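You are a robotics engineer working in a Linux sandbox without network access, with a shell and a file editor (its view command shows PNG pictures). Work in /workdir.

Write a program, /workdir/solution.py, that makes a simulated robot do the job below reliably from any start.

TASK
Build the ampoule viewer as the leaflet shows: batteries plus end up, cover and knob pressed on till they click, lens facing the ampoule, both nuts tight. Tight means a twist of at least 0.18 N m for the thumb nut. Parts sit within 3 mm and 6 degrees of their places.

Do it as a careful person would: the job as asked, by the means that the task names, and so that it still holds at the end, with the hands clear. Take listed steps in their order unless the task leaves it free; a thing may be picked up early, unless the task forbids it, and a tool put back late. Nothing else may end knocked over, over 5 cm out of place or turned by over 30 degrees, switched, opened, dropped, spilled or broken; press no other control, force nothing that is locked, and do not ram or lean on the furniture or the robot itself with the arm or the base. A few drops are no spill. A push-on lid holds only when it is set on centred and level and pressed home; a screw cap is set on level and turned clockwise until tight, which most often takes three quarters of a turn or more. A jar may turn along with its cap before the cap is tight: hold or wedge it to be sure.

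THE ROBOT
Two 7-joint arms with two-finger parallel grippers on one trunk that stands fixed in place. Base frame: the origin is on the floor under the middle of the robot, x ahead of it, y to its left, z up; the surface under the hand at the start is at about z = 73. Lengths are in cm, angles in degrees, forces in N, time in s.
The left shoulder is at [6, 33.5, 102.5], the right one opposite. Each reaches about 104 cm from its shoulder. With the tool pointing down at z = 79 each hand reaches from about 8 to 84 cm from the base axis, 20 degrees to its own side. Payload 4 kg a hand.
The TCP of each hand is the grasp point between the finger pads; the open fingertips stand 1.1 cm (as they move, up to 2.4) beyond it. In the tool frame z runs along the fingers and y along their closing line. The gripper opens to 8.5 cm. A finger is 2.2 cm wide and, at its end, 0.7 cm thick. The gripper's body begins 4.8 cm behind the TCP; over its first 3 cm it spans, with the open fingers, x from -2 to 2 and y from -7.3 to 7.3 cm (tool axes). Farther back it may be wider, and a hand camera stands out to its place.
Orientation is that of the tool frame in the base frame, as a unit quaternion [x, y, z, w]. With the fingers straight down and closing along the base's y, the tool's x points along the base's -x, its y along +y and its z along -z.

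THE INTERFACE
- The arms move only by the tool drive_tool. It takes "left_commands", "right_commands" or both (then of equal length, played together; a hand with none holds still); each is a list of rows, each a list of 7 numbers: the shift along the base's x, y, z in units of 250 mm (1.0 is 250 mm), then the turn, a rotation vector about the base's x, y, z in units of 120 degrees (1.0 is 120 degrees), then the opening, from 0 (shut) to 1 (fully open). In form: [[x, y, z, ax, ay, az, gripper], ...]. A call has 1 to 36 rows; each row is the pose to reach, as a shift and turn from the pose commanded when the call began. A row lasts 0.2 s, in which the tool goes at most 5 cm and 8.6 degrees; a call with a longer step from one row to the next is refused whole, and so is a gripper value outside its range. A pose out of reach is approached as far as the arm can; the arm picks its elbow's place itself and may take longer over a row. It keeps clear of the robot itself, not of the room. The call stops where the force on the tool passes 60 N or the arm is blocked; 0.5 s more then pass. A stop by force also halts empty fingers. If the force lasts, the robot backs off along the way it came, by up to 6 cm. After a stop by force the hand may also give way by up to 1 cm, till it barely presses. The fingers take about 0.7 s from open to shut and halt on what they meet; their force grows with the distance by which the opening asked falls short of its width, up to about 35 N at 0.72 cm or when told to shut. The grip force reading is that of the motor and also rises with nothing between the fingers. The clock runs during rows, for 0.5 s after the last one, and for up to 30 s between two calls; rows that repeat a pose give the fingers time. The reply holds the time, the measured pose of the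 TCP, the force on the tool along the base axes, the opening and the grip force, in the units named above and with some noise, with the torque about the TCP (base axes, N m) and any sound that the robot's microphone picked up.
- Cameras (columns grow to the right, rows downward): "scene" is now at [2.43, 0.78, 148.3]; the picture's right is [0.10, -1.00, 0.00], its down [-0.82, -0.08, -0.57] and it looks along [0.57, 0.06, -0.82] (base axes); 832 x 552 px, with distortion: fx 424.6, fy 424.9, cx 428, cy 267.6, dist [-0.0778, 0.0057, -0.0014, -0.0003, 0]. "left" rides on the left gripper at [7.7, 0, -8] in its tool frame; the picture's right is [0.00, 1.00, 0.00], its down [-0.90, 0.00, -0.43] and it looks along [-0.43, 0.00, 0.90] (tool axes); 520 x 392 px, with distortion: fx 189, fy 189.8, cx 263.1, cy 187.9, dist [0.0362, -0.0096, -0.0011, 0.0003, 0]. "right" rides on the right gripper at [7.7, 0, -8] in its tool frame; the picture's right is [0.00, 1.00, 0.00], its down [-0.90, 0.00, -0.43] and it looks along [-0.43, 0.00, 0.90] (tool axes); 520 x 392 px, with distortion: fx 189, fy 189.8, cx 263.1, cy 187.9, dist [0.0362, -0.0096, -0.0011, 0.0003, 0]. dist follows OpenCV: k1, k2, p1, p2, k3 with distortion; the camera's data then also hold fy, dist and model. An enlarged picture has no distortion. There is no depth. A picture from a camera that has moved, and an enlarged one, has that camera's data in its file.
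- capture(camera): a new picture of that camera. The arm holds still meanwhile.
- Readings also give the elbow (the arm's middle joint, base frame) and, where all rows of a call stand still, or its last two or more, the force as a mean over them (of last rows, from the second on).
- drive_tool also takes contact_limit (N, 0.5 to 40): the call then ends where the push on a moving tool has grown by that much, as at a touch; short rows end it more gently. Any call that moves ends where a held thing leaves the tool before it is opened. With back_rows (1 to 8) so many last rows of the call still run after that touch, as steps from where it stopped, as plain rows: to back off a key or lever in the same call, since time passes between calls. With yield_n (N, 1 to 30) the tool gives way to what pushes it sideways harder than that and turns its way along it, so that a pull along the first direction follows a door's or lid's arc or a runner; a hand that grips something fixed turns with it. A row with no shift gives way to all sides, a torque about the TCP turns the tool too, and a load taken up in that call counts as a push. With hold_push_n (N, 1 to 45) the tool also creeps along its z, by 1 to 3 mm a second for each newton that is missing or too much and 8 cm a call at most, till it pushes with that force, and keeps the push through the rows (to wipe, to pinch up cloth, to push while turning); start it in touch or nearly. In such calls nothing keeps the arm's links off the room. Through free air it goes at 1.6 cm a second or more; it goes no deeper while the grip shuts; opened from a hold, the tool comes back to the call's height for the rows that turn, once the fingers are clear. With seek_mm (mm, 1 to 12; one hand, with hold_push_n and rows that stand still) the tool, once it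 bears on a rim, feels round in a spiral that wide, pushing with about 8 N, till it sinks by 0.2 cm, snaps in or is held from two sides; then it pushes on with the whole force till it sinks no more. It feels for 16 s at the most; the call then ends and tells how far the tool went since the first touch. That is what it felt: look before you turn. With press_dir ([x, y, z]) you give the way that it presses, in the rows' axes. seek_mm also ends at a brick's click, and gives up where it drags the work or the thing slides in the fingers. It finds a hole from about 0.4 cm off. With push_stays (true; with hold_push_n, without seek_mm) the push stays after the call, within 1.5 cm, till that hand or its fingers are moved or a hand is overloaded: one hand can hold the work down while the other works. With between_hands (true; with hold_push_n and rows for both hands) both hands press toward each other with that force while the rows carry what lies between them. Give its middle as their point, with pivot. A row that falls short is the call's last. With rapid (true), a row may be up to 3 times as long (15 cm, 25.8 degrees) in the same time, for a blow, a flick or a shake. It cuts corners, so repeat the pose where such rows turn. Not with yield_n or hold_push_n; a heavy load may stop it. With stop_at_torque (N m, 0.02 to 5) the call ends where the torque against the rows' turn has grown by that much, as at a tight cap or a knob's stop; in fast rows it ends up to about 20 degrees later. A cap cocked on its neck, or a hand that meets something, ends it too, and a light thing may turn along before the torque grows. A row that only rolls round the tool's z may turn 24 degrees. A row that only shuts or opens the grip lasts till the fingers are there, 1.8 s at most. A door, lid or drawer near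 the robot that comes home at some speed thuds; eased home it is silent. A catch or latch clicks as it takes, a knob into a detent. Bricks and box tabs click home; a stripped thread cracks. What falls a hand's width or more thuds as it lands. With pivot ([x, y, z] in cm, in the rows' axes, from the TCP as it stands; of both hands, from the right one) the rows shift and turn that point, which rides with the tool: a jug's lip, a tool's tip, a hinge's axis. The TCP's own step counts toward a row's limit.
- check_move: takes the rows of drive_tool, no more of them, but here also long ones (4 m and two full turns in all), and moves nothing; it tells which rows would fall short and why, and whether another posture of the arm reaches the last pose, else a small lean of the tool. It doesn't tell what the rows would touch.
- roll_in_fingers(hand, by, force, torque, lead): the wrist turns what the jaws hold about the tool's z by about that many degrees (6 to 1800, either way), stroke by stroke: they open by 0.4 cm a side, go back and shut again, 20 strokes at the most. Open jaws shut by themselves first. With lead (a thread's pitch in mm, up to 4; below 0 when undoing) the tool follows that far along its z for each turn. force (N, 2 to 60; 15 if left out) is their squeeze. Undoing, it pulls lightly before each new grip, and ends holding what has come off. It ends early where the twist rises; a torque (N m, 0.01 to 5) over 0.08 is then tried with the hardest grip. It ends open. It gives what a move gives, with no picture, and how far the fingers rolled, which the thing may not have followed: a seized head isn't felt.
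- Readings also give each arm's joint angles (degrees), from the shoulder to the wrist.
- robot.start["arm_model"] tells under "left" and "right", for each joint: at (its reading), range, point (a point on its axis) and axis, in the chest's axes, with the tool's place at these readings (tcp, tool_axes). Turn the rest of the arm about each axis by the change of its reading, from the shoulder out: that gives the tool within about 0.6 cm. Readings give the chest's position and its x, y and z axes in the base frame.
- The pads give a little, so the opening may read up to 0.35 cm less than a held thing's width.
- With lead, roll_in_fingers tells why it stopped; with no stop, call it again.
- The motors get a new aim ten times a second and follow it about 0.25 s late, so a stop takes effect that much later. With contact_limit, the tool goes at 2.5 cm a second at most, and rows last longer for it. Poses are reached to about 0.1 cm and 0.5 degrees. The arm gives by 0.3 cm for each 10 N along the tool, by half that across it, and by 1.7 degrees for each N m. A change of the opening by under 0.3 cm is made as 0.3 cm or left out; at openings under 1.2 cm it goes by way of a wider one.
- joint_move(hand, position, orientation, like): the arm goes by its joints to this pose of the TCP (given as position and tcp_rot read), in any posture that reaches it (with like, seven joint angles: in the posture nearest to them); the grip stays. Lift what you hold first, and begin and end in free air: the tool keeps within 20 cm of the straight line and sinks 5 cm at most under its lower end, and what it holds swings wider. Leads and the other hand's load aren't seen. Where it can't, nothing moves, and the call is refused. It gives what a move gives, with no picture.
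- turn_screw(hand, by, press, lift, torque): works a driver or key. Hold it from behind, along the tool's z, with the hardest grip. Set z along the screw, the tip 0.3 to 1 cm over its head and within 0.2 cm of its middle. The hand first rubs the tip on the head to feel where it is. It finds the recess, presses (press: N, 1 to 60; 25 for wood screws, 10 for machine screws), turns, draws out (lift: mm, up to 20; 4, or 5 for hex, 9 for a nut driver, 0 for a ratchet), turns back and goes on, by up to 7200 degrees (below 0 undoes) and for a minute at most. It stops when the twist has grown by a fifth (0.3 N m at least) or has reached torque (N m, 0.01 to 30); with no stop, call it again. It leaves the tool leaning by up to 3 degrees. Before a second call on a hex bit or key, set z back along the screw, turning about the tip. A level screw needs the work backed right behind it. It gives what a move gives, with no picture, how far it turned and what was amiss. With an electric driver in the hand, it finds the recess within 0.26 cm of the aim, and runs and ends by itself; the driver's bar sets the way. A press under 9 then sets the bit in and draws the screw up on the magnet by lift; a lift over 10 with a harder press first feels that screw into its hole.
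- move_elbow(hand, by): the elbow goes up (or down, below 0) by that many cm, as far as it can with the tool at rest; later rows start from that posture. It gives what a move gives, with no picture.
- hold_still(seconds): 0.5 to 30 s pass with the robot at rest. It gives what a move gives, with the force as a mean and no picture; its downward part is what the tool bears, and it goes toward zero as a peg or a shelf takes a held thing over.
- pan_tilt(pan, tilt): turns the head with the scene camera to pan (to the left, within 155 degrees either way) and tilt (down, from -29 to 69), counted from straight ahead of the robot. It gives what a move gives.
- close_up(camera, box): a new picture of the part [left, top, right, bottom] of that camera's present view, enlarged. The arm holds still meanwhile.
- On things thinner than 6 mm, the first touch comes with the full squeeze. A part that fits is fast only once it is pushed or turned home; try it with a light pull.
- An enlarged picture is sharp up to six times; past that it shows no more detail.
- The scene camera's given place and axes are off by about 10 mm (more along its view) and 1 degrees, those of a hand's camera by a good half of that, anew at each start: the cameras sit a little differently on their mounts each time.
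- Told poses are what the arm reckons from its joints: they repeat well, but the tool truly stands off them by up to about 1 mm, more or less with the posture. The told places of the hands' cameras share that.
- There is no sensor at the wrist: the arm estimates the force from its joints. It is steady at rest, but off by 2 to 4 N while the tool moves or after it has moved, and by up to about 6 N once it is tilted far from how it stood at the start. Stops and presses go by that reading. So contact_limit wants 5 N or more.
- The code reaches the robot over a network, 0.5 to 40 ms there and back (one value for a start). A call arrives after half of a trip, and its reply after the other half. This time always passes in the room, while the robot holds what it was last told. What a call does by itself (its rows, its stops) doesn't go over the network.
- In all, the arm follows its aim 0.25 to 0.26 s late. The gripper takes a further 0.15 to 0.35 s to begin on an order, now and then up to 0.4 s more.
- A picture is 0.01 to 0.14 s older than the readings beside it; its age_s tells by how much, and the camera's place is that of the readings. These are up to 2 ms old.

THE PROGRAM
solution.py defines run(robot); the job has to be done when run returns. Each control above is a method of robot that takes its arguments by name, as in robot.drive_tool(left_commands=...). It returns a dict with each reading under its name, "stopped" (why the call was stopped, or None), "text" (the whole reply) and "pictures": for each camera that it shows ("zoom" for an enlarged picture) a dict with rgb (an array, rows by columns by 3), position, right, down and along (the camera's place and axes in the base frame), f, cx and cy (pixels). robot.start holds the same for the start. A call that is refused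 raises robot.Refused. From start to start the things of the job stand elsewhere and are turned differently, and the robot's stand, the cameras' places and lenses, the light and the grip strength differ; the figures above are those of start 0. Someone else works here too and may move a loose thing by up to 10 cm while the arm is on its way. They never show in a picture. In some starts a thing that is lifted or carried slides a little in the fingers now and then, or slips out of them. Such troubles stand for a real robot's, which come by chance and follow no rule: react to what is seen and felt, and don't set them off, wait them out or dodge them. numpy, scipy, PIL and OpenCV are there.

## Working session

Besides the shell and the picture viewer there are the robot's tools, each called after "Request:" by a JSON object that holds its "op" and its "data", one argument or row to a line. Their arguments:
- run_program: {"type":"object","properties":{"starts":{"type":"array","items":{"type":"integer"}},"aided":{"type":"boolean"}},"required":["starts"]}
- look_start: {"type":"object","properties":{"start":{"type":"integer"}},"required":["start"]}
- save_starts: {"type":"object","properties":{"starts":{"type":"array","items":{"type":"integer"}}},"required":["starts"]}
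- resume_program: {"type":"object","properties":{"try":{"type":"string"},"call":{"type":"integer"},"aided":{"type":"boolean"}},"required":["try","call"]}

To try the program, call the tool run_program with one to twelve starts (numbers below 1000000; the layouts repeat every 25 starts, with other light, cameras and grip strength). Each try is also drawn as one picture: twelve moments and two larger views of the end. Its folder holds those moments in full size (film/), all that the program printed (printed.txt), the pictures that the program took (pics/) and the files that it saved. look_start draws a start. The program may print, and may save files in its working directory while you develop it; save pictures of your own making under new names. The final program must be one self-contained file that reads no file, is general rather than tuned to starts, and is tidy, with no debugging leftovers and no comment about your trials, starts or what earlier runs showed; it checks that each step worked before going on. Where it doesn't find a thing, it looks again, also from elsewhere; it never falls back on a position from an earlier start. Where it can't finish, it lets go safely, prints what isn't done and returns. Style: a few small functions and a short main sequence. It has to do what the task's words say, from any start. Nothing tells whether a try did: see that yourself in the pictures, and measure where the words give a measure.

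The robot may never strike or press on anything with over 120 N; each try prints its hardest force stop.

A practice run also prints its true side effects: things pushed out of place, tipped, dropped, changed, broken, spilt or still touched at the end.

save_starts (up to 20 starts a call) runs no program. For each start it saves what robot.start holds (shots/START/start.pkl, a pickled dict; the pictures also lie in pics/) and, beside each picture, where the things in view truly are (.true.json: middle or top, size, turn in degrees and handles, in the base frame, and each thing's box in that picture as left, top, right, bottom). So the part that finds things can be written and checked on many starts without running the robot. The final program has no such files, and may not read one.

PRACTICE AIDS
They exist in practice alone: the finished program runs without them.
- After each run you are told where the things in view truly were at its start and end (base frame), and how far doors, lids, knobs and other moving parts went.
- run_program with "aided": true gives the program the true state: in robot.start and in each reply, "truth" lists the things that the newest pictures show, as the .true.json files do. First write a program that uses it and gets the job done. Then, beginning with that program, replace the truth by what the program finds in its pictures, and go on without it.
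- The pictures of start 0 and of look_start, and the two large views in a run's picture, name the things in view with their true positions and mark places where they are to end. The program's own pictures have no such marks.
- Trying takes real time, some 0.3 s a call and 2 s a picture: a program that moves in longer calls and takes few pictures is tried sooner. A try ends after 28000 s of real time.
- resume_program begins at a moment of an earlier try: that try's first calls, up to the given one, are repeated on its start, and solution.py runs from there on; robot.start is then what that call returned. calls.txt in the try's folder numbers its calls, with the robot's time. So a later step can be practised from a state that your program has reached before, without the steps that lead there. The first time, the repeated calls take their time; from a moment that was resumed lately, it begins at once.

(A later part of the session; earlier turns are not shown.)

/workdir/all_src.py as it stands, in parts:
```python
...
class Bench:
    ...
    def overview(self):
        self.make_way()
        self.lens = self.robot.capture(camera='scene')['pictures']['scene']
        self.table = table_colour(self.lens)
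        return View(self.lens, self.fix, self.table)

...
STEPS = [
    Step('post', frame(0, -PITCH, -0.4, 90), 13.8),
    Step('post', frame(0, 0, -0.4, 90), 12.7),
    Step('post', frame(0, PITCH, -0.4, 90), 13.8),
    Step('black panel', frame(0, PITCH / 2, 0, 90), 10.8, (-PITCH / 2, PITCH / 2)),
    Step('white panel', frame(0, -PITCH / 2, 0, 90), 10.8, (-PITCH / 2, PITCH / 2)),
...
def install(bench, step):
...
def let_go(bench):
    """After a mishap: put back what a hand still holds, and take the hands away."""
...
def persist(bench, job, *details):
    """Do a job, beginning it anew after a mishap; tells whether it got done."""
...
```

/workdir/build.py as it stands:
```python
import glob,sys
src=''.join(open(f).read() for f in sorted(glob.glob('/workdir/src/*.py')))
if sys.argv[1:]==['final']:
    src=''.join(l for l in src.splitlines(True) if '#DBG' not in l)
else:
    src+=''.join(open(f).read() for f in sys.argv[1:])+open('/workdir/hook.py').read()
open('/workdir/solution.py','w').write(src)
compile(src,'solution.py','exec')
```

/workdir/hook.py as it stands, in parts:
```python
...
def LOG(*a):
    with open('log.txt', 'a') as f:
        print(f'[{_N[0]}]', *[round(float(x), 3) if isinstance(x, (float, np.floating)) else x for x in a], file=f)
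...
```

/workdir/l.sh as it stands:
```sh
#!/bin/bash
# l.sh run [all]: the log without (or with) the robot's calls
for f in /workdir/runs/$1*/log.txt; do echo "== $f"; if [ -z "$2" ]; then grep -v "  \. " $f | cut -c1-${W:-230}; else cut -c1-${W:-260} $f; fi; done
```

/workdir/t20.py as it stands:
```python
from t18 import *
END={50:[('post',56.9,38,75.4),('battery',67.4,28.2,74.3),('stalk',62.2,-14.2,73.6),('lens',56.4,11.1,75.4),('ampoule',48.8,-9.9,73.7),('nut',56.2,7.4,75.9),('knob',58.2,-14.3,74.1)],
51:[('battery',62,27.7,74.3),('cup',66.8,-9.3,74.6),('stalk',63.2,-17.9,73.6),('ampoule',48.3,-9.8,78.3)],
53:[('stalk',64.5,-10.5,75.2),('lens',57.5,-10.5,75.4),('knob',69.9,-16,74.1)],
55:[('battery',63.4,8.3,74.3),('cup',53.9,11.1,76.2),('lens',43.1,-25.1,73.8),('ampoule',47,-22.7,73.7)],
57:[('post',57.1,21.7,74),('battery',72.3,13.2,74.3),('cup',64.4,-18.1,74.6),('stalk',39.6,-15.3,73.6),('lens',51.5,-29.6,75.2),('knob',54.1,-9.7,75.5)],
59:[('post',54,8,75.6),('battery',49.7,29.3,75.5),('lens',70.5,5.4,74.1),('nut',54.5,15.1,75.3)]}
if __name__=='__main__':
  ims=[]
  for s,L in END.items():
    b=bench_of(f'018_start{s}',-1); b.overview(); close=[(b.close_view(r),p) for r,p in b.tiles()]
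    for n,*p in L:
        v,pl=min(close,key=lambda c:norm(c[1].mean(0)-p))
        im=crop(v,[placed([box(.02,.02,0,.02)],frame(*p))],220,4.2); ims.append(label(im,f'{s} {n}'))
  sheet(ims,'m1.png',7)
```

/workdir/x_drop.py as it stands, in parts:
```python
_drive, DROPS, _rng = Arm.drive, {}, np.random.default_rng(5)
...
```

```bash
cd /workdir && cat x_drop.py; echo ------; cat x1.py; echo ------; cat t33.py; echo -----; cat dev.py; ls *.py
```

```text
_drive, DROPS, _rng = Arm.drive, {}, np.random.default_rng(5)
def _dropping(self, frames, **options):
    if self.thing and DROPS.get(self.thing.name) and len(frames) > 9 and not options:
        DROPS[self.thing.name] -= 1
        k = int(_rng.integers(3, len(frames) - 3))
        turns = [Rotation.from_matrix(T[:3, :3] @ self.pose[:3, :3].T).as_rotvec(degrees=True) for T in frames]
        rows = [[*((T - self.pose)[:3, 3] / 25), *(turn / 120), min(1, (self.asked + 2.2 * (i >= k)) / FULL_OPENING)] for i, (T, turn) in enumerate(zip(frames, turns))][:k + 5]
        LOG('INJECT drop', self.thing.name, 'row', k, 'of', len(frames), SHOW(frames[min(k + 1, len(frames) - 1)] @ self.held), 'step', (frames[min(k + 1, len(frames) - 1)] - frames[k])[:3, 3])
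        self.read(self.robot.drive_tool(**{self.name + '_commands': np.array(rows).tolist()}))
        frames = [self.pose] * 5
    return _drive(self, frames, **options)
Arm.drive = _dropping
------


def run(robot):
    global _rng
    bench = Bench(robot)
    bench.find_base(); bench.calibrate(); bench.survey()
    seed = int(robot.start['left_position'][0] * 100)
    _rng = np.random.default_rng(seed)
    pace = 3.5 if seed % 2 else 1.5
    LOG('PACE', pace)
    for k in (2, 5, 9, 12, 11, 10, 7, 14, 8, 3):
        step = STEPS[k]
        try:
            def choose():
                for thing in bench.named(step.name):
                    hold = plan(bench, thing, bench.base.pose @ step.seat, step.entry + 3, LEANS, bench.arms)
                    if hold: return thing, hold
                raise Trouble('none')
            hold = fetch(bench, choose)
            arm = hold.arm
            thing = arm.thing
            DROPS[step.name] = 1
            T = frame(z=step.entry + 3) @ hold.put @ inv(arm.held)
            ends = [arm.above(arm.pose), arm.above(T)]
            inner = [frame(x=min(TURNING - end[0, 3], 0)) @ end for end in ends]
            arm.go(ends[0], *inner, ends[1], T, pace=pace)
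            LOG('no drop'); set_down(bench, arm, thing.pose)
        except Slip as t:
            bench.loose.remove(thing)
            let_go(bench)
            bench.overview()
            LOG('TRUTH', [(t['name'], t['centre'], t['tilt'], t['yaw']) for t in robot.truth if step.name in t['name']])
        except Trouble as t:
            LOG('TROUBLE', t); let_go(bench)
    bench.overview()
    for room, places in bench.tiles():
        v = bench.close_view(room); KEEP(v, bench.base.shape, 'tile')
    bench.overview()
    import pickle
    pickle.dump(dict(base=bench.base.pose, fix=bench.fix, table=bench.table, truth=robot.truth, loose=[(t.name, t.pose) for t in bench.loose], racks=[tuple(p) for p in bench.racks]), open('state.pkl', 'wb'))
------
from t20 import *
ims=[]
for s,n,i,T in ((50,'battery',1,frame(68.11,27.78,73,147)),(55,'battery',1,frame(63.61,7.78,73,89)),(57,'battery',1,frame(73.09,13.03,73,153)),(57,'stalk',1,frame(39.5,-15.2,73,-46.5)),(53,'stalk',1,frame(64.42,-10.48,74.6,-34.7)),(50,'stalk',1,frame(62.2,-14.2,73,20)),(55,'lens',1,frame(43.88,-25.04,73,-3.3))):
    b=bench_of(f'018_start{s}',-1); b.strayed=set(KINDS); b.overview(); close=[(b.close_view(r),q) for r,q in b.tiles()]; k=b.kinds(n)[i]
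    for v,pl in close:
        if norm(pl-T[:3,3]).min()<.6:
            t0=time.process_time(); F=search(v,k,pl,solids([b.base]),25)
            near=pl[norm(pl-T[:3,3])<1]; sc=max(likeness(v,placed(k.shape,frame(*near[0],a)),near-near[0],.3).max() for a in range(0,360,15))
            print(s,n,'%.1fs'%(time.process_time()-t0),'coarse %.2f'%sc,' '.join('%s%d'%('*'*int(norm(x.place-T[:3,3])<1.5),100*x.rating) for x in F))
            ims+=[label(crop(v,[x.shape],200,2.5),'%d %s %d'%(s,n,100*x.rating)) for x in F if x.rating>.45]
sheet(ims,'m1.png',9)
-----
import json,glob,os,sys,pickle,time
import numpy as np, cv2
np.set_printoptions(precision=3,suppress=True,linewidth=200)
exec(compile(''.join(open(f).read() for f in sorted(glob.glob('/workdir/src/*.py'))),'/workdir/all_src.py','exec'))
open('/workdir/all_src.py','w').write(''.join(open(f).read() for f in sorted(glob.glob('/workdir/src/*.py'))))
def pic(path):
    p=json.load(open(path[:-4]+'.json')); p['rgb']=cv2.imread(path)[:,:,::-1].copy(); return p
def rp(run,n):
    return pic(glob.glob(f'/workdir/runs/{run:03d}_*/pics/{n:03d}_*.png')[0])
def draw(view,shapes,up=1,others=(),gap=None):
    im=cv2.resize(view.rgb.astype(np.uint8),None,fx=up,fy=up,interpolation=cv2.INTER_CUBIC)
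    for sh in shapes:
        P,D=outline(sh,view.eye,gap or 6/up/view.scale(sh[0].at[:3,3]),[*view.blockers,*others])
        for u in (view.project(P)+.5)*up-.5:
            if abs(u).max()<5000: cv2.circle(im,tuple(np.round(u*16).astype(int).tolist()),12,(255,0,255),-1,cv2.LINE_AA,4)
    return im
def sheet(ims,out,cols=3,scale=1):
    h=max(i.shape[0] for i in ims);w=max(i.shape[1] for i in ims)
    M=np.zeros((h*((len(ims)+cols-1)//cols),w*cols,3),np.uint8)
    for k,i in enumerate(ims): M[k//cols*h:k//cols*h+i.shape[0],k%cols*w:k%cols*w+i.shape[1]]=i
    if scale!=1: M=cv2.resize(M,None,fx=scale,fy=scale,interpolation=cv2.INTER_AREA)
    cv2.imwrite(out,M[:,:,::-1])
def label(im,t):
    im=np.ascontiguousarray(im); cv2.putText(im,t,(3,14),0,.5,(255,0,0),1,cv2.LINE_AA); return im
def ortho(view,z,x0,x1,y0,y1,k=40,T=np.eye(4)):
    X,Y=np.meshgrid(np.arange(x1,x0,-1/k),np.arange(y1,y0,-1/k),indexing='ij')
    return sample(view.rgb,view.project(apply(T,np.stack([X,Y,0*X+z],-1)))).astype(np.uint8)
def dimfit(views,make,dims,T,free,spreads,reach=.15,fix_spreads=None,pose_sd=0,iters=8,others=()):
    """fit dimensions too; views may get own small shifts (pose_sd) grouped by place"""
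    dims=dict(dims);K=len(free)
    groups={}
    for v in views: groups.setdefault(tuple(np.round(v.told[:3,3]/2)),[]).append(v)
    G=list(groups.values());N=12+K+6*len(G)
    fix=inv(views[0].told)@views[0].pose; own=np.zeros((len(G),6)); told={id(v):v.told.copy() for v in views}
    d2r=np.array([1,1,1]+[np.pi/180]*3)
    sig=np.r_[np.array(spreads)*d2r,(np.zeros(6) if fix_spreads is None else np.array(fix_spreads)*d2r),[.3]*K,np.tile([pose_sd]*3+[pose_sd/60]*3,len(G))]
    st=np.maximum(sig,1e-6)**-2;T0=T.copy()
    for span in [*np.geomspace(reach,.05,iters),.05,.05]:
        H=np.diag(st);b=-st*np.r_[step_of(inv(T0)@T),step_of(fix)*(fix_spreads is not None),np.zeros(K),own.ravel()]
        sh=placed(make(dims),T);pert=[placed(make({**dims,k:dims[k]+.001}),T) for k in free];res=[]
        for gi,g in enumerate(G):
          for v in g:
            for i,pc in enumerate(sh):
                if not pc.drawn: continue
                P,L,e,w=edge_gaps(v,[pc],span,placed([q._replace(half=q.half-[.06,.06,.06]) for j,q in enumerate(sh) if j!=i],np.eye(4))+list(others))
                if not len(P): continue
                loc=apply(inv(pc.at),P)/np.maximum(pc.half,1e-9)*(pc.half>0)
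                J=np.zeros((len(P),N));J[:,:6]=rows_for(T,P,L);J[:,6:12]=-rows_for(v.pose,P,L)
                for k in range(K):
                    q=pert[k][i];J[:,12+k]=((apply(q.at,loc*q.half)-P)*L).sum(1)/.001
                J[:,12+K+6*gi:18+K+6*gi]=J[:,6:12]
                H+=.25*(J.T*w)@J;b+=.25*(J.T*w)@e;res.append(np.c_[e,w])
        s=np.linalg.solve(H,b);T=T@nudge(s[:6])
        if fix_spreads is not None: fix=fix@nudge(s[6:12])
        for k,n in enumerate(free): dims[n]+=s[12+k]
        own+=s[12+K:].reshape(-1,6)
        for gi,g in enumerate(G):
            for v in g: v.mount(fix@nudge(own[gi]))
    r=np.vstack(res);sd=np.sqrt(np.diag(np.linalg.inv(H)))
    print('rms px',np.sqrt((r[:,0]**2*r[:,1]).sum()/r[:,1].sum()).round(3),'mean w',r[:,1].mean().round(2))
    print({n:(round(dims[n],3),round(sd[12+k],3)) for k,n in enumerate(free)}.__repr__().replace('np.float64','').replace('((','(').replace('), (',' ±').replace('))',')'))
    return dims,T,fix,own
def handeye(V,shape,T):
    from scipy.optimize import least_squares
    seen=[]
    for v in V:
        t=snap(v,shape,T,3,(-2,0,2)); t=fit([v],shape,t,[1,1,.7,1,1,2],.8); seen.append(v.back@t)
    def res(x):
        return np.concatenate([step_of(inv(T@frame(*x[6:8],0,x[8]))@v.told@nudge(x[:6])@s)*[1,1,1,15,15,15] for v,s in zip(V,seen)]+[x[:6]*[.05,.05,.05,3,3,3]])
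    r=least_squares(res,np.zeros(9),loss='soft_l1',f_scale=.1);x=r.x
    for v in V: v.mount(nudge(x[:6]))
    return T@frame(*x[6:8],0,x[8])
NAMES={'dimmer knob':'knob','thumb nut':'nut','white panel':'white panel','lamp bar':'bar','spinner cup':'cup','test ampoule':'ampoule','grooved post':'post','battery cover':'cover','lens stalk':'stalk','black panel':'black panel','battery':'battery','magnifying lens':'lens','parts holder':'holder'}
def truth(s):
    out=[]
    for f in sorted(glob.glob(f'/workdir/shots/{s}/pics/*.true.json')):
        for t in json.load(open(f))['things']:
            T=frame(*t['centre'][:2],t['foot_top_z'][0],t['yaw']);n=NAMES[t['name']]
            if n in KINDS and not any(n==m and norm((T-U)[:3,3])<.3 for m,U in out): out.append((n,T))
    return out
def pics(d):
    d=glob.glob('/workdir/runs/'+d)[0]
    return [f for f in sorted(glob.glob(d+'/pics/*.png'),key=lambda f:int(f.split('/')[-1].split('_')[0])) if '/000_' not in f]
def data(s):
    L=pics(f'00[78]_start{s}'); return [pic(f) for f in L]
def startpic(s,cam): return pic(glob.glob(f'/workdir/runs/00[78]_start{s}/pics/000_{cam}.png')[0])
def SHOW(T):
    e = Rotation.from_matrix(T[:3, :3]).as_euler('ZYX', degrees=True)
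    return '(%.2f %.2f %.2f | %.1f %.1f %.1f)' % (*T[:3, 3], *e)
def LOG(*a): print(*a)
def crop(view,shapes,size=150,margin=1.0):
    px=view.project(corners(shapes[0],margin));c=(px.min(0)+px.max(0))/2;h=(px.max(0)-px.min(0)).max()/2
    v=View.__new__(View);v.__dict__.update(view.__dict__);k=size/2/h
    v.rgb=cv2.warpAffine(view.rgb,np.array([[k,0,size/2-k*c[0]],[0,k,size/2-k*c[1]]]),(size,size),flags=cv2.INTER_CUBIC).clip(0,255)
    v.f=view.f*k;v.centre=(view.centre-c)*k+size/2;v.size=np.array([size,size]);return draw(v,shapes)
def kept(run,n):
    d=pickle.load(open(glob.glob(f'/workdir/runs/{run}*/k{n:03d}.pkl')[0],'rb'));T=d['told']
    v=View(dict(right=T[:3,0],down=T[:3,1],along=T[:3,2],position=T[:3,3],f=d['f'],cx=d['centre'][0],cy=d['centre'][1],rgb=d['rgb']),inv(T)@d['pose'],d['table'],True)
    v.blockers=[Piece(*p) for p in d['blockers']];return v,[Piece(*p) for p in d['shape']]
all_src.py
build.py
dev.py
ed.py
explib.py
g.py
hook.py
k.py
m.py
mont.py
solution.py
solution_011.py
t1.py
t10.py
t11.py
t12.py
t13.py
t14.py
t15.py
t16.py
t17.py
t18.py
t19.py
t1g.py
t2.py
t20.py
t21.py
t22.py
t23.py
t24.py
t25.py
t26.py
t27.py
t28.py
t29.py
t3.py
t30.py
t31.py
t32.py
t33.py
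t4.py
t5.py
t6.py
t7.py
t8.py
t9.py
tab.py
x1.py
x_collect.py
x_drop.py
```

View /workdir/start0/pics/000_scene.png

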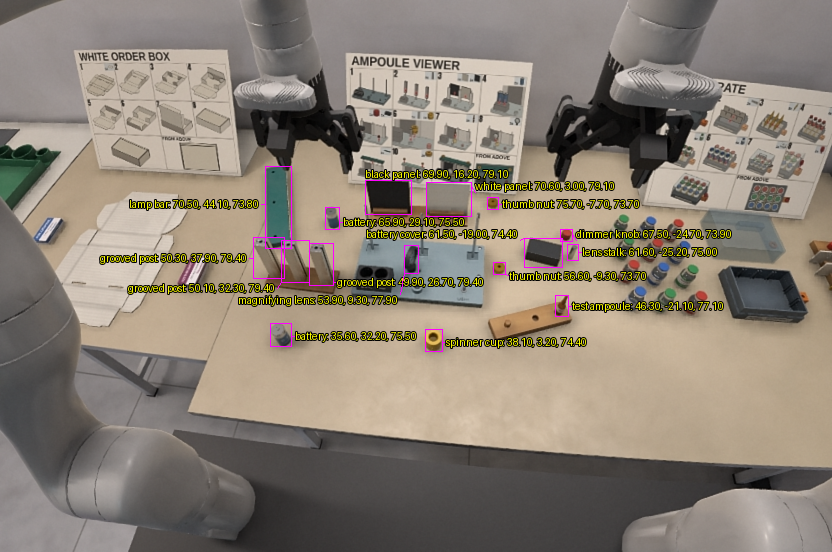

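```bash
cd /workdir && rm -rf src_019b && cp -r src src_019b && python3 build.py && wc -l solution.py
```

```text
1440 solution.py
```

Request:
{"op": "run_program", "data": {
  "starts": [84,86,79,82]
}}

```text
start 84: the program ran to its end; ended at 1187 s after 375 calls; force stops 0; side effects: none; picture: runs/020_start84/film.png
truly, at the start (base frame, cm): grooved post middle [40.9, 29.0, 79.4], turned -101.0 degrees; grooved post middle [39.8, 23.5, 79.4], turned -101.0 degrees; grooved post middle [38.8, 18.0, 79.4], turned -101.0 degrees; black panel middle [67.2, 21.1, 79.1], turned -92.0 degrees; white panel middle [66.6, 7.9, 79.1], turned -92.0 degrees; lamp bar middle [67.3, 41.4, 73.8], turned -80.0 degrees; battery middle [47.6, 43.3, 75.5], turned -105.0 degrees; battery middle [44.5, 48.9, 75.5], turned 44.0 degrees; spinner cup middle [62.5, -11.3, 74.4], turned -81.0 degrees; lens stalk middle [46.1, -0.3, 75.0], turned -94.0 degrees; magnifying lens middle [62.9, -3.0, 76.3], turned -36.0 degrees; test ampoule middle [48.0, -21.2, 77.1], turned -108.0 degrees; thumb nut middle [36.6, -5.2, 73.7], turned -54.0 degrees; thumb nut middle [69.1, -2.7, 73.7], turned -47.0 degrees; battery cover middle [65.9, -20.2, 74.4], turned -7.0 degrees; dimmer knob middle [70.3, -13.9, 73.9], turned -162.0 degrees
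truly, at the end (base frame, cm): grooved post middle [58.8, 12.5, 79.8], turned -89.0 degrees; grooved post middle [58.8, 1.5, 79.8], turned -90.0 degrees; grooved post middle [58.8, 23.5, 79.8], turned -91.0 degrees; black panel middle [58.7, 18.1, 80.0], turned -90.0 degrees; white panel middle [58.8, 7.0, 80.0], turned -90.0 degrees; lamp bar middle [58.1, 12.4, 86.2], turned -90.0 degrees; battery middle [49.8, 19.8, 77.3], turned -135.0 degrees; battery middle [49.7, 22.9, 77.3], turned -16.0 degrees; spinner cup middle [53.6, 12.5, 76.0], turned -6.0 degrees; lens stalk middle [49.0, 12.5, 76.6], turned -78.0 degrees; magnifying lens middle [49.0, 12.5, 80.7], turned -90.0 degrees; test ampoule middle [53.5, 12.5, 79.4], turned -93.0 degrees; thumb nut middle [58.8, 23.5, 87.7], turned -46.0 degrees; thumb nut middle [58.8, 1.5, 87.7], turned -62.0 degrees; battery cover middle [49.8, 21.3, 78.8], turned -90.0 degrees; dimmer knob middle [49.8, 3.0, 75.7], turned 164.0 degrees
Trouble: the fingers did not get round the knob.
The viewer is built.

start 86: the program ran to its end; ended at 1109 s after 364 calls; force stops 0; side effects: none; picture: runs/020_start86/film.png
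truly, at the start (base frame, cm): grooved post middle [43.6, 31.4, 79.4], turned -97.0 degrees; grooved post middle [42.9, 25.8, 79.4], turned -97.0 degrees; grooved post middle [42.2, 20.3, 79.4], turned -97.0 degrees; black panel middle [68.7, 11.9, 79.1], turned -93.0 degrees; white panel middle [67.9, -1.3, 79.1], turned -93.0 degrees; lamp bar middle [70.2, 45.5, 73.8], turned 175.0 degrees; battery middle [58.8, 24.4, 75.5], turned 119.0 degrees; battery middle [63.8, 36.1, 75.5], turned -117.0 degrees; spinner cup middle [29.4, -12.1, 74.4], turned -45.0 degrees; magnifying lens middle [40.1, -6.4, 76.3], turned -44.0 degrees; test ampoule middle [54.0, -27.5, 77.1], turned -74.0 degrees; thumb nut middle [43.6, 5.4, 73.7], turned -64.0 degrees; thumb nut middle [52.8, -9.9, 73.7], turned 68.0 degrees; battery cover middle [73.4, -18.6, 74.4], turned -87.0 degrees; dimmer knob middle [64.3, -16.5, 73.9], turned -90.0 degrees; peg board middle [42.9, 25.8, 74.4], turned -97.0 degrees
truly, at the end (base frame, cm): grooved post middle [58.8, 18.5, 79.8], turned -90.0 degrees; grooved post middle [58.8, 7.5, 79.8], turned -90.0 degrees; grooved post middle [58.8, -3.5, 79.8], turned -90.0 degrees; black panel middle [58.9, 12.9, 79.9], turned -90.0 degrees; white panel middle [58.8, 2.0, 80.0], turned -90.0 degrees; lamp bar middle [58.1, 7.6, 86.2], turned -90.0 degrees; spinner cup middle [53.6, 7.5, 76.0], turned 61.0 degrees; lens stalk middle [49.0, 7.5, 76.6], turned -9.0 degrees; magnifying lens middle [49.0, 7.5, 80.7], turned -90.0 degrees; test ampoule middle [53.5, 7.5, 79.4], turned -60.0 degrees; thumb nut middle [58.8, -3.5, 87.7], turned 155.0 degrees; thumb nut middle [58.8, 18.5, 87.7], turned 16.0 degrees; battery cover middle [49.8, 16.3,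 78.8], turned -90.0 degrees; dimmer knob middle [49.8, -2.0, 75.7], turned -61.0 degrees; white order box inner wall middle [36.1, 78.0, 73.1], turned to 0.0 degrees (shut 90.0, open 0.0); white order box wall top middle [38.5, 78.0, 73.1], turned to -0.0 degrees (shut 90.0, open 0.0)
truly, parts that move: white order box right front ear turns from 90 (shut) to 0 (open) degrees: -0 at the start, -0 to -0 on the way, -0 at the end; white order box inner wall turns from 90 (shut) to 0 (open) degrees: 0 at the start, 0 to 0 on the way, 0 at the end; white order box wall top turns from 90 (shut) to 0 (open) degrees: -0 at the start, -0 to -0 on the way, -0 at the end
The viewer is built.

start 79: the program ran to its end; ended at 1099 s after 368 calls; force stops 0; side effects: none; picture: runs/020_start79/film.png
truly, at the start (base frame, cm): grooved post middle [39.4, 34.7, 79.4], turned -69.0 degrees; grooved post middle [41.4, 29.5, 79.4], turned -69.0 degrees; grooved post middle [43.3, 24.3, 79.4], turned -69.0 degrees; black panel middle [71.9, 9.7, 79.1], turned -97.0 degrees; white panel middle [70.4, -3.4, 79.1], turned -97.0 degrees; lamp bar middle [64.1, 30.5, 73.8], turned -90.0 degrees; battery middle [56.5, 20.7, 75.5], turned 165.0 degrees; battery middle [75.5, 31.4, 75.5], turned 1.0 degrees; spinner cup middle [54.5, -34.6, 74.4], turned 63.0 degrees; lens stalk middle [45.9, -36.2, 75.0], turned -1.0 degrees; magnifying lens middle [65.3, -33.8, 76.3], turned 179.0 degrees; test ampoule middle [43.3, -24.5, 77.1], turned -80.0 degrees; thumb nut middle [60.3, -17.4, 73.7], turned 69.0 degrees; thumb nut middle [38.7, -5.2, 73.7], turned -158.0 degrees; battery cover middle [68.1, -15.1, 74.4], turned -107.0 degrees; dimmer knob middle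 [36.0, 1.5, 73.9], turned 76.0 degrees
truly, at the end (base frame, cm): grooved post middle [58.8, 2.5, 79.8], turned -89.0 degrees; grooved post middle [58.8, 13.5, 79.8], turned -90.0 degrees; grooved post middle [58.8, -8.5, 79.8], turned -90.0 degrees; black panel middle [58.8, 7.9, 79.9], turned -90.0 degrees; white panel middle [58.8, -3.0, 80.0], turned -90.0 degrees; lamp bar middle [58.1, 2.5, 86.2], turned -90.0 degrees; battery middle [49.8, 9.8, 77.3], turned -180.0 degrees; battery middle [49.7, 12.8, 77.3], turned -29.0 degrees; spinner cup middle [53.6, 2.5, 76.0], turned 122.0 degrees; lens stalk middle [49.0, 2.5, 76.6], turned 29.0 degrees; magnifying lens middle [49.0, 2.5, 80.7], turned -90.0 degrees; test ampoule middle [53.5, 2.5, 79.4], turned 10.0 degrees; thumb nut middle [58.8, -8.5, 87.7], turned 77.0 degrees; thumb nut middle [58.8, 13.5, 87.7], turned -165.0 degrees; battery cover middle [49.8, 11.3, 78.8], turned -90.0 degrees; dimmer knob middle [49.8, -7.0, 75.7], turned 77.0 degrees
The viewer is built.

start 82: the program ran to its end; ended at 1124 s after 373 calls; force stops 0; side effects: none; picture: runs/020_start82/film.png
truly, at the start (base frame, cm): grooved post middle [44.9, 24.6, 79.4], turned -58.0 degrees; grooved post middle [47.9, 19.9, 79.4], turned -58.0 degrees; grooved post middle [50.9, 15.1, 79.4], turned -58.0 degrees; black panel middle [71.9, -9.4, 79.1], turned -94.0 degrees; white panel middle [71.0, -22.5, 79.1], turned -94.0 degrees; lamp bar middle [80.3, 31.1, 73.8], turned 5.0 degrees; battery middle [74.9, 11.7, 75.5], turned -46.0 degrees; battery middle [40.5, 0.8, 75.5], turned 136.0 degrees; spinner cup middle [67.7, -39.2, 74.4], turned -1.0 degrees; lens stalk middle [47.8, -12.5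, 75.0], turned 132.0 degrees; magnifying lens middle [48.9, -37.6, 76.3], turned 109.0 degrees; test ampoule middle [58.1, -38.2, 77.1], turned -87.0 degrees; thumb nut middle [63.7, -21.7, 73.7], turned -83.0 degrees; thumb nut middle [48.5, -22.6, 73.7], turned 79.0 degrees; battery cover middle [77.9, -37.5, 74.4], turned -58.0 degrees; dimmer knob middle [48.1, 1.0, 73.9], turned -29.0 degrees
truly, at the end (base frame, cm): grooved post middle [63.8, -2.4, 79.8], turned -90.0 degrees; grooved post middle [63.8, -13.5, 79.8], turned -90.0 degrees; grooved post middle [63.8, 8.6, 79.8], turned -90.0 degrees; black panel middle [63.8, 3.1, 79.9], turned -90.0 degrees; white panel middle [63.9, -8.0, 79.9], turned -90.0 degrees; lamp bar middle [63.1, -2.6, 86.2], turned -90.0 degrees; battery middle [54.8, 4.8, 77.3], turned -1.0 degrees; battery middle [54.8, 7.9, 77.3], turned 136.0 degrees; spinner cup middle [58.6, -2.5, 76.0], turned 75.0 degrees; lens stalk middle [54.0, -2.5, 76.6], turned 132.0 degrees; magnifying lens middle [54.0, -2.4, 80.7], turned 90.0 degrees; test ampoule middle [58.5, -2.5, 79.4], turned -57.0 degrees; thumb nut middle [63.8, -13.5, 87.7], turned -56.0 degrees; thumb nut middle [63.8, 8.5, 87.7], turned 75.0 degrees; battery cover middle [54.8, 6.3, 78.8], turned -90.0 degrees; dimmer knob middle [54.8, -12.0, 75.7], turned -1.0 degrees
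The viewer is built.
```

```bash
cd /workdir; for r in 012 013 014 015 016 017 019 020; do W=160 ./l.sh $r | grep -E "==|TROUBLE" | sed 's/.*runs\///; s/\/log.txt//' | tr '\n' ' ' | sed 's/ \([0-9][0-9][0-9]_start\)/\n\1/g' | sed 's/TROUBLE the//g' | cut -c1-260; echo; done
```

```text
012* 

013_start1 [154]  fingers missed the battery [372]  cup does not go home [520]  cup does not go home [709]  fingers met something at the nut [722]  fingers met something at the nut [735]  fingers met something at the nut [748]  fingers met something at the nut
013_start27
013_start4 [154]  left arm was held up on its way [372]  cup does not go home [524]  cup does not go home
013_start9 [50]  post is not where it was seen [79]  post is not where it was seen 

014_start27 

015_start27 

016_start25
016_start27 [36]  left arm was held up on its way [53]  left arm was held up on its way [88]  left arm was held up on its way [161]  left arm was held up on its way
016_start28 [298]  white panel does not go home [318]  white panel is not where it was seen [365] TROUBLE no white panel is to be seen [412] TROUBLE no white panel is to be seen [459] TROUBLE no white panel is to be seen
016_start30 [32]  stalk is not where it was seen [359]  cup is not where it was seen [452]  right arm was held up on its way
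016_start31
016_start32 [156]  fingers missed the battery [167]  battery is not where it was seen [189]  battery is not where it was seen [211]  battery is not where it was seen [233]  battery is not where it was seen 

017_start26 [210]  cover slipped out of the fingers [344]  nut slipped out of the fingers
017_start27 [235]  cup is not where it was seen [245] TROUBLE no hand can take the cup [253] TROUBLE no hand can take the cup [261] TROUBLE no hand can take the cup [269] TROUBLE no hand can take the cup [277] TROUBLE no hand can take the cup [285] TROUBLE no 
017_start28 [60]  post slipped out of the fingers [235]  post does not go home [402]  post does not go home [560]  post does not go home [717]  post does not go home [875]  post does not go home [1034]  post does not go home [1191]  post does not go home [1349
017_start29
017_start30
017_start32
017_start33 [216]  fingers missed the cover [412]  nut does not get tight [423]  nut is not where it was seen [566]  nut does not go home [699]  nut does not go home [832]  nut does not go home [965]  nut does not go home [1098]  nut does not go home [1231]  n
017_start34 [142]  battery slipped out of the fingers
017_start35
017_start36 [297]  bar is not where it was seen [338] TROUBLE no bar is to be seen [392]  nut does not get tight [403]  nut is not where it was seen [527]  nut does not go home [660]  nut does not go home [793]  nut does not go home [926]  nut does not go home

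019_start50
019_start52
019_start53
019_start58
019_start59 [226]  stalk was dropped
019_start61 [178]  fingers did not get round the knob [332]  ampoule was dropped [363] TROUBLE no hand can take the ampoule [372] TROUBLE no hand can take the ampoule [381] TROUBLE no hand can take the ampoule [390] TROUBLE no hand can take the ampoule [399] T

020_start79
020_start82
020_start84 [178]  fingers did not get round the knob
020_start86 
grep: /workdir/runs/012*/log.txt: No such file or directory
```

```bash
cd /workdir && cat > x2.py <<'EOF'


def run(robot):
    global _rng
    seed = int(robot.start['left_position'][0] * 100 + robot.start['right_position'][0] * 10 + robot.start['pictures']['scene']['position'][0] * 1000)
    _rng = np.random.default_rng(seed)
    chosen = [(5, 7, 9, 11, 14), (2, 8, 10, 12, 13)][seed % 2]
    LOG('CHOSEN', chosen)
    bench = Bench(robot)
    persist(bench, Bench.find_base) and persist(bench, Bench.calibrate)
    for k, step in enumerate(STEPS[:15]):
        DROPS.clear()
        if k in chosen:
            DROPS[step.name] = 1
        for _ in range(4):
            try:
                install(bench, step)
                LOG('== DONE', step.name)
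                break
            except (Trouble, robot.Refused) as trouble:
                LOG('TROUBLE', trouble)
                if isinstance(trouble, Slip):
                    bench.strayed.add(trouble.name)
                let_go(bench)
                bench.overview()
                LOG('TRUTH', [(t['name'], t['centre'], t.get('tilt'), t['yaw']) for t in robot.truth if step.name in t['name']])
        else:
            LOG('== FAILED', step.name)
    let_go(bench)
    bench.overview()
EOF
python3 build.py x_drop.py x2.py
```

```text
(no output)
```

Request:
{"op": "run_program", "data": {
  "starts": [75,76,78,80],
  "aided": true
}}

```text
start 75: the program ran to its end; ended at 1144 s after 469 calls; force stops 0; side effects: av lens is still touched; picture: runs/021_start75/film.png
truly, at the start (base frame, cm): grooved post middle [50.3, 37.9, 79.4], turned -92.0 degrees; grooved post middle [50.1, 32.3, 79.4], turned -92.0 degrees; grooved post middle [49.9, 26.7, 79.4], turned -92.0 degrees; black panel middle [69.9, 16.2, 79.1], turned -87.0 degrees; white panel middle [70.6, 3.0, 79.1], turned -87.0 degrees; lamp bar middle [70.5, 44.1, 73.8], turned 19.0 degrees; battery middle [65.9, 29.1, 75.5], turned 66.0 degrees; battery middle [35.6, 32.2, 75.5], turned -1.0 degrees; spinner cup middle [38.1, 3.2, 74.4], turned 62.0 degrees; lens stalk middle [61.6, -25.2, 75.0], turned 159.0 degrees; magnifying lens middle [53.9, 9.3, 77.9], turned -17.0 degrees; test ampoule middle [46.3, -21.1, 77.1], turned -69.0 degrees; thumb nut middle [56.6, -9.3, 73.7], turned -14.0 degrees; thumb nut middle [75.7, -7.7, 73.7], turned 14.0 degrees; battery cover middle [61.5, -19.0, 74.4], turned -102.0 degrees; dimmer knob middle [67.5, -24.7,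 73.9], turned -51.0 degrees
truly, at the end (base frame, cm): grooved post middle [58.7, 18.6, 79.8], turned -90.0 degrees; grooved post middle [58.8, 7.6, 79.8], turned -91.0 degrees; grooved post middle [58.8, -3.5, 79.8], turned -89.0 degrees; black panel middle [58.8, 13.0, 80.0], turned -89.0 degrees; white panel middle [58.8, 2.0, 80.0], turned -89.0 degrees; lamp bar middle [70.5, 44.1, 73.8], turned 19.0 degrees; spinner cup middle [53.6, 7.5, 76.0], turned 152.0 degrees; lens stalk middle [51.7, 11.2, 75.2], turned -105.0 degrees; magnifying lens middle [49.0, 7.4, 86.4], turned 90.0 degrees; test ampoule middle [48.6, -13.1, 76.7], turned -36.0 degrees; thumb nut middle [56.6, -9.3, 73.7], turned -14.0 degrees; thumb nut middle [75.7, -7.7, 73.7], turned 14.0 degrees; battery cover middle [49.8, 16.3, 78.8], turned -90.0 degrees; dimmer knob middle [49.8, -2.0, 75.7], turned -60.0 degrees; panel rest middle [70.0, 9.6, 74.3], turned -86.0 degrees; parts holder middle [44.2, -15.4, 74.6], turned -69.0 degrees
truly, parts that move: white order box inner wall turns from 90 (shut) to 0 (open) degrees: 0 at the start, 0 to 0 on the way, 0 at the end; white order box wall top turns from 90 (shut) to 0 (open) degrees: -0 at the start, -0 to -0 on the way, -0 at the end

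start 76: the program ran to its end; ended at 1718 s after 553 calls; force stops 0; side effects: none; picture: runs/021_start76/film.png
truly, at the start (base frame, cm): grooved post middle [56.6, 33.5, 79.4], turned -77.0 degrees; grooved post middle [57.9, 28.0, 79.4], turned -77.0 degrees; grooved post middle [59.2, 22.6, 79.4], turned -77.0 degrees; black panel middle [70.7, 10.3, 79.1], turned -91.0 degrees; white panel middle [70.4, -2.9, 79.1], turned -91.0 degrees; lamp bar middle [66.7, 30.1, 73.8], turned -89.0 degrees; battery middle [73.6, 37.8, 75.5], turned 154.0 degrees; battery middle [37.7, 24.0, 75.5], turned -106.0 degrees; spinner cup middle [68.2, -18.6, 74.4], turned 147.0 degrees; lens stalk middle [63.2, -17.9, 75.0], turned -138.0 degrees; magnifying lens middle [62.5, -29.8, 76.3], turned 99.0 degrees; test ampoule middle [39.6, -30.5, 77.1], turned -98.0 degrees; thumb nut middle [77.4, -24.9, 73.7], turned 57.0 degrees; thumb nut middle [64.6, -13.2, 73.7], turned 95.0 degrees; battery cover middle [33.3, 0.9, 74.4], turned 87.0 degrees; dimmer knob middle [50.3, -22.2, 73.9], turned 89.0 degrees
truly, at the end (base frame, cm): grooved post middle [58.8, 2.5, 79.8], turned -91.0 degrees; grooved post middle [58.8, -8.5, 79.8], turned -90.0 degrees; grooved post middle [58.8, 13.5, 79.8], turned -89.0 degrees; black panel middle [58.8, 8.0, 80.0], turned -90.0 degrees; white panel middle [58.8, -3.0, 79.9], turned -90.0 degrees; lamp bar middle [58.1, 2.6, 86.2], turned -90.0 degrees; battery middle [54.5, 8.7, 75.9], turned 63.0 degrees; spinner cup middle [53.6, 2.5, 76.0], turned 102.0 degrees; magnifying lens middle [49.0, 2.5, 80.7], turned 90.0 degrees; test ampoule middle [38.9, -26.9, 75.5], turned 161.0 degrees; thumb nut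 middle [58.7, 13.5, 87.7], turned -47.0 degrees; thumb nut middle [68.6, 5.5, 75.1], turned 34.0 degrees; battery cover middle [49.8, 11.3, 78.8], turned 90.0 degrees; dimmer knob middle [49.8, -7.0, 75.7], turned 102.0 degrees; white order box inner wall middle [36.2, 73.0, 73.1], turned to 0.0 degrees (shut 90.0, open 0.0); white order box wall top middle [38.5, 73.0, 73.1], turned to -0.0 degrees (shut 90.0, open 0.0)
truly, parts that move: white order box inner wall turns from 90 (shut) to 0 (open) degrees: 0 at the start, 0 to 0 on the way, 0 at the end; white order box wall top turns from 90 (shut) to 0 (open) degrees: -0 at the start, -0 to -0 on the way, -0 at the end

start 78: the program ran to its end; ended at 1706 s after 556 calls; force stops 0; side effects: none; picture: runs/021_start78/film.png
truly, at the start (base frame, cm): grooved post middle [54.4, 28.2, 79.4], turned -75.0 degrees; grooved post middle [55.9, 22.8, 79.4], turned -75.0 degrees; grooved post middle [57.4, 17.4, 79.4], turned -75.0 degrees; black panel middle [70.4, 7.8, 79.1], turned -86.0 degrees; white panel middle [71.4, -5.3, 79.1], turned -86.0 degrees; lamp bar middle [75.3, 31.6, 73.8], turned 158.0 degrees; battery middle [48.3, 4.5, 75.5], turned -86.0 degrees; battery middle [40.8, 11.0, 75.5], turned -150.0 degrees; spinner cup middle [63.3, -23.7, 74.4], turned 7.0 degrees; lens stalk middle [45.0, 8.2, 75.0], turned 17.0 degrees; magnifying lens middle [57.5, -11.8, 77.9], turned -150.0 degrees; test ampoule middle [53.8, -36.7, 77.1], turned -95.0 degrees; thumb nut middle [80.7, -18.8, 73.7], turned -18.0 degrees; thumb nut middle [33.3, -34.9, 73.7], turned -179.0 degrees; battery cover middle [40.5, -0.6, 74.4], turned 47.0 degrees; dimmer knob middle [71.6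, -13.8, 73.9], turned -102.0 degrees
truly, at the end (base frame, cm): grooved post middle [63.8, -2.4, 79.8], turned -90.0 degrees; grooved post middle [63.8, 8.5, 79.8], turned -92.0 degrees; grooved post middle [63.8, -13.5, 79.8], turned -90.0 degrees; black panel middle [63.8, 3.0, 80.0], turned -90.0 degrees; white panel middle [63.7, -7.9, 80.0], turned -90.0 degrees; lamp bar middle [63.0, -2.5, 86.2], turned -90.0 degrees; spinner cup middle [58.6, -2.5, 76.0], turned -102.0 degrees; magnifying lens middle [54.0, -2.5, 80.7], turned -90.0 degrees; test ampoule middle [58.5, -2.4, 79.4], turned -73.0 degrees; thumb nut middle [80.7, -18.8, 73.7], turned -18.0 degrees; thumb nut middle [63.8, 8.5, 87.7], turned 138.0 degrees; battery cover middle [54.8, 6.3, 78.8], turned -89.0 degrees; dimmer knob middle [54.8, -12.0, 75.7], turned -95.0 degrees; white order box inner wall middle [41.1, 68.0, 73.1], turned to 0.0 degrees (shut 90.0, open 0.0); white order box wall top middle [43.5, 68.0, 73.1], turned to -0.0 degrees (shut 90.0, open 0.0); white order box front wall middle [45.9, 68.0, 73.1], turned to -0.0 degrees (shut 90.0, open 0.0)
truly, parts that move: white order box inner wall turns from 90 (shut) to 0 (open) degrees: 0 at the start, 0 to 0 on the way, 0 at the end; white order box wall top turns from 90 (shut) to 0 (open) degrees: -0 at the start, -0 to -0 on the way, -0 at the end; white order box front wall turns from 90 (shut) to 0 (open) degrees: -0 at the start, -0 to -0 on the way, -0 at the end

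start 80: the program ran to its end; ended at 2251 s after 997 calls; force stops 0; side effects: none; picture: runs/021_start80/film.png
truly, at the start (base frame, cm): grooved post middle [49.8, 30.2, 79.4], turned -67.0 degrees; grooved post middle [52.0, 25.0, 79.4], turned -67.0 degrees; grooved post middle [54.2, 19.9, 79.4], turned -67.0 degrees; black panel middle [67.3, 4.8, 79.1], turned -91.0 degrees; white panel middle [67.1, -8.4, 79.1], turned -91.0 degrees; lamp bar middle [67.4, 34.7, 73.8], turned 102.0 degrees; battery middle [39.3, 0.3, 75.5], turned -41.0 degrees; battery middle [58.5, 37.1, 75.5], turned -47.0 degrees; spinner cup middle [52.6, -24.6, 74.4], turned -60.0 degrees; lens stalk middle [74.1, -14.1, 75.0], turned 64.0 degrees; magnifying lens middle [44.5, -23.8, 76.3], turned -104.0 degrees; test ampoule middle [37.1, -27.3, 77.1], turned -99.0 degrees; thumb nut middle [72.1, -22.5, 73.7], turned 98.0 degrees; battery cover middle [74.1, -33.6, 74.4], turned -108.0 degrees; dimmer knob middle [75.3, 3.4, 73.9], turned -5.0 degrees; parts holder middle [38.0, -21.4, 74.5], turned -99.0 degrees
truly, at the end (base frame, cm): grooved post middle [58.8, -8.5, 79.8], turned -91.0 degrees; grooved post middle [58.8, 2.5, 79.8], turned -89.0 degrees; grooved post middle [58.8, 13.5, 79.8], turned -89.0 degrees; black panel middle [58.9, 8.0, 80.0], turned -90.0 degrees; white panel middle [58.9, -3.0, 80.0], turned -90.0 degrees; lamp bar middle [58.1, 2.5, 86.2], turned -90.0 degrees; battery middle [44.0, 18.8, 74.3], turned 20.0 degrees; spinner cup middle [53.6, 2.5, 76.0], turned -46.0 degrees; magnifying lens middle [49.1, 2.5, 80.7], turned -89.0 degrees; test ampoule middle [53.5, 2.5, 79.4], turned -161.0 degrees; thumb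 nut middle [58.8, 13.5, 87.7], turned 141.0 degrees; thumb nut middle [72.3, 4.7, 73.7], turned -13.0 degrees; battery cover middle [49.8, 11.3, 78.8], turned -90.0 degrees; dimmer knob middle [52.6, -17.0, 73.9], turned -6.0 degrees; white order box inner wall middle [36.2, 73.0, 73.1], turned to 0.0 degrees (shut 90.0, open 0.0); white order box wall top middle [38.5, 73.0, 73.1], turned to -0.0 degrees (shut 90.0, open 0.0)
truly, parts that move: white order box inner wall turns from 90 (shut) to 0 (open) degrees: 0 at the start, 0 to 0 on the way, 0 at the end; white order box wall top turns from 90 (shut) to 0 (open) degrees: -0 at the start, -0 to -0 on the way, -0 at the end
```

```bash
cd /workdir; W=210 ./l.sh 021_start75 | grep -E "CHOSEN|INJECT|TROUBLE|TRUTH|==|sweep|plan .*_|Error|line|real time" | grep -v "DONE"; W=210 ./l.sh 021_start75 | tail -32
```

```text
== /workdir/runs/021_start75/log.txt
[0] CHOSEN (5, 7, 9, 11, 14)
[159] INJECT drop battery row 8 of 26 (64.30 27.98 91.01 | 86.7 0.1 -0.0) step [-1.619 -1.139  0.   ]
[167] TROUBLE the battery was dropped
[170] TRUTH [('battery', [67.5, 25.9, 74.3], 90, 26.0), ('battery', [35.6, 32.2, 75.5], 0, -1.0), ('battery cover', [61.5, -19.0, 74.4], 0, -102.0)]
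[198] plan battery_ left cost 8.916 w 2.53 (67.18 26.24 75.83 | 116.1 20.0 180.0) (30.75 22.65 75.83 | -90.0 20.0 -180.0)
[217] plan battery_ left cost 12.433 w 2.53 (30.75 24.15 75.21 | -90.0 -65.0 -180.0) (25.84 2.19 76.42 | -165.0 25.0 -180.0)
[263] INJECT drop knob row 16 of 32 (56.93 -11.18 90.88 | -89.9 -0.2 0.0) step [-1.187  1.511 -0.   ]
[271] TROUBLE the knob was dropped
[274] TRUTH [('dimmer knob', [57.2, -11.8, 73.9], 0, -20.0)]
[330] INJECT drop stalk row 29 of 35 (48.95 7.40 85.54 | -59.8 0.0 -0.1) step [ 0.    0.   -1.76]
[338] TROUBLE the stalk was dropped
[341] TRUTH [('lens stalk', [51.7, 11.2, 75.2], 90, -105.0)]
[354] TROUBLE no hand can take the stalk
[355] TRUTH [('lens stalk', [51.7, 11.2, 75.2], 90, -105.0)]
[368] TROUBLE no hand can take the stalk
[369] TRUTH [('lens stalk', [51.7, 11.2, 75.2], 90, -105.0)]
[377] TROUBLE no hand can take the stalk
[378] TRUTH [('lens stalk', [51.7, 11.2, 75.2], 90, -105.0)]
[378] == FAILED stalk
[411] INJECT drop ampoule row 11 of 31 (48.33 -13.59 90.97 | -69.9 -0.1 -0.0) step [0.477 1.91  0.   ]
[419] TROUBLE the ampoule was dropped
[422] TRUTH [('test ampoule', [48.6, -13.1, 76.7], 0, -36.0)]
[431] TROUBLE the ampoule is not where it was seen
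[434] TRUTH [('test ampoule', [48.6, -13.1, 76.7], 0, -36.0)]
[442] TROUBLE no hand can take the ampoule
[443] TRUTH [('test ampoule', [48.6, -13.1, 76.7], 0, -36.0)]
[451] TROUBLE no hand can take the ampoule
[452] TRUTH [('test ampoule', [48.6, -13.1, 76.7], 0, -36.0)]
[452] == FAILED ampoule
  File "solution.py", line 347, in edge_gaps
    points, ways = outline(shape, view.eye, gap, [*view.blockers, *others])
  File "solution.py", line 135, in outline
ValueError: need at least one array to concatenate
[469] real time 1978.188 cpu 716.713
[422] TRUTH [('test ampoule', [48.6, -13.1, 76.7], 0, -36.0)]
[429] survey vial 63.5,-43.0,73.0 0 r91; nut 56.6,-9.4,73.0 0 r90; vial 57.0,-36.6,73.0 0 r89; vial 57.2,-43.0,73.0 0 r87; bar 70.3,44.2,73.0 19 r87; vial 50.6,-36.9,73.0 0 r85; vial 50.7,-42.9,73.0 0 r85; vial
[429] plan ampoule left cost 2.055 w 1.6 (48.70 -13.28 77.74 | -150.0 -0.0 -180.0) (53.56 7.42 80.45 | -164.8 -0.1 -180.0)
[431] inspect ampoule (48.70 -13.28 73.00 | -0.0 -0.0 -0.0) -> (48.61 -13.15 72.99 | 0.0 -0.0 0.0) 0.338 [1:0.34 0:0.19 1:0.34 1:0.08 2:0.15 2:0.12]
[431] TROUBLE the ampoule is not where it was seen
[434] TRUTH [('test ampoule', [48.6, -13.1, 76.7], 0, -36.0)]
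[441] survey nut 56.6,-9.3,73.0 0 r90; vial 63.5,-43.0,73.0 0 r90; vial 57.2,-43.0,73.0 0 r89; bar 70.2,44.2,73.0 19 r89; vial 57.0,-36.6,73.0 0 r88; vial 50.6,-42.9,73.0 0 r85; vial 50.4,-36.8,73.0 0 r85; vial
[442] TROUBLE no hand can take the ampoule
[443] TRUTH [('test ampoule', [48.6, -13.1, 76.7], 0, -36.0)]
[450] survey vial 63.5,-43.0,73.0 0 r91; nut 56.6,-9.3,73.0 0 r90; vial 57.2,-43.0,73.0 0 r89; bar 70.3,44.2,73.0 19 r88; vial 57.0,-36.6,73.0 0 r88; vial 50.6,-42.9,73.0 0 r86; vial 63.5,-36.7,73.0 0 r85; vial
[451] TROUBLE no hand can take the ampoule
[452] TRUTH [('test ampoule', [48.6, -13.1, 76.7], 0, -36.0)]
[452] == FAILED ampoule
[459] survey vial 63.5,-43.0,73.0 0 r90; nut 56.6,-9.3,73.0 0 r90; vial 57.0,-36.6,73.0 0 r89; vial 57.2,-43.0,73.0 0 r88; bar 70.2,44.2,73.0 19 r88; vial 63.4,-36.6,73.0 0 r87; nut 75.7,-7.7,73.0 0 r85; vial 5
[459] plan lens left cost 0.263 w 1.0 (34.68 12.44 80.05 | -173.7 -0.0 180.0) (48.97 7.41 84.46 | -89.8 -0.0 179.9)
[461] inspect lens (34.68 12.44 73.00 | 6.3 0.0 0.0) -> (34.72 12.43 73.00 | 0.2 0.0 -0.0) 0.85 [0:0.85 0:0.85 0:0.43 0:0.37 1:0.17 1:0.16 2:0.56 2:0.22]
[464] gripped lens 0.0 43.1 (0.04 -0.00 0.03 | -0.2 -0.3 0.0)
[465] hold lens S (0.02 0.01 0.01 | -0.2 0.0 0.0) 0.79 0.84 
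[468] hold lens  (0.00 -0.02 0.01 | 0.2 0.1 0.2) 0.77 0.79 
[469] ^^^^^^^^^^^^^^^^^^^^^^^^^^^^^^^^^^
  File "solution.py", line 347, in edge_gaps
    points, ways = outline(shape, view.eye, gap, [*view.blockers, *others])
                   ~~~~~~~^^^^^^^^^^^^^^^^^^^^^^^^^^^^^^^^^^^^^^^^^^^^^^^^^
  File "solution.py", line 135, in outline
    points, ways = np.vstack(points), np.vstack(ways)
                   ~~~~~~~~~^^^^^^^^
    return _nx.concatenate(arrs, 0, dtype=dtype, casting=casting)
           ~~~~~~~~~~~~~~~^^^^^^^^^^^^^^^^^^^^^^^^^^^^^^^^^^^^^^^
ValueError: need at least one array to concatenate

[469] real time 1978.188 cpu 716.713
```

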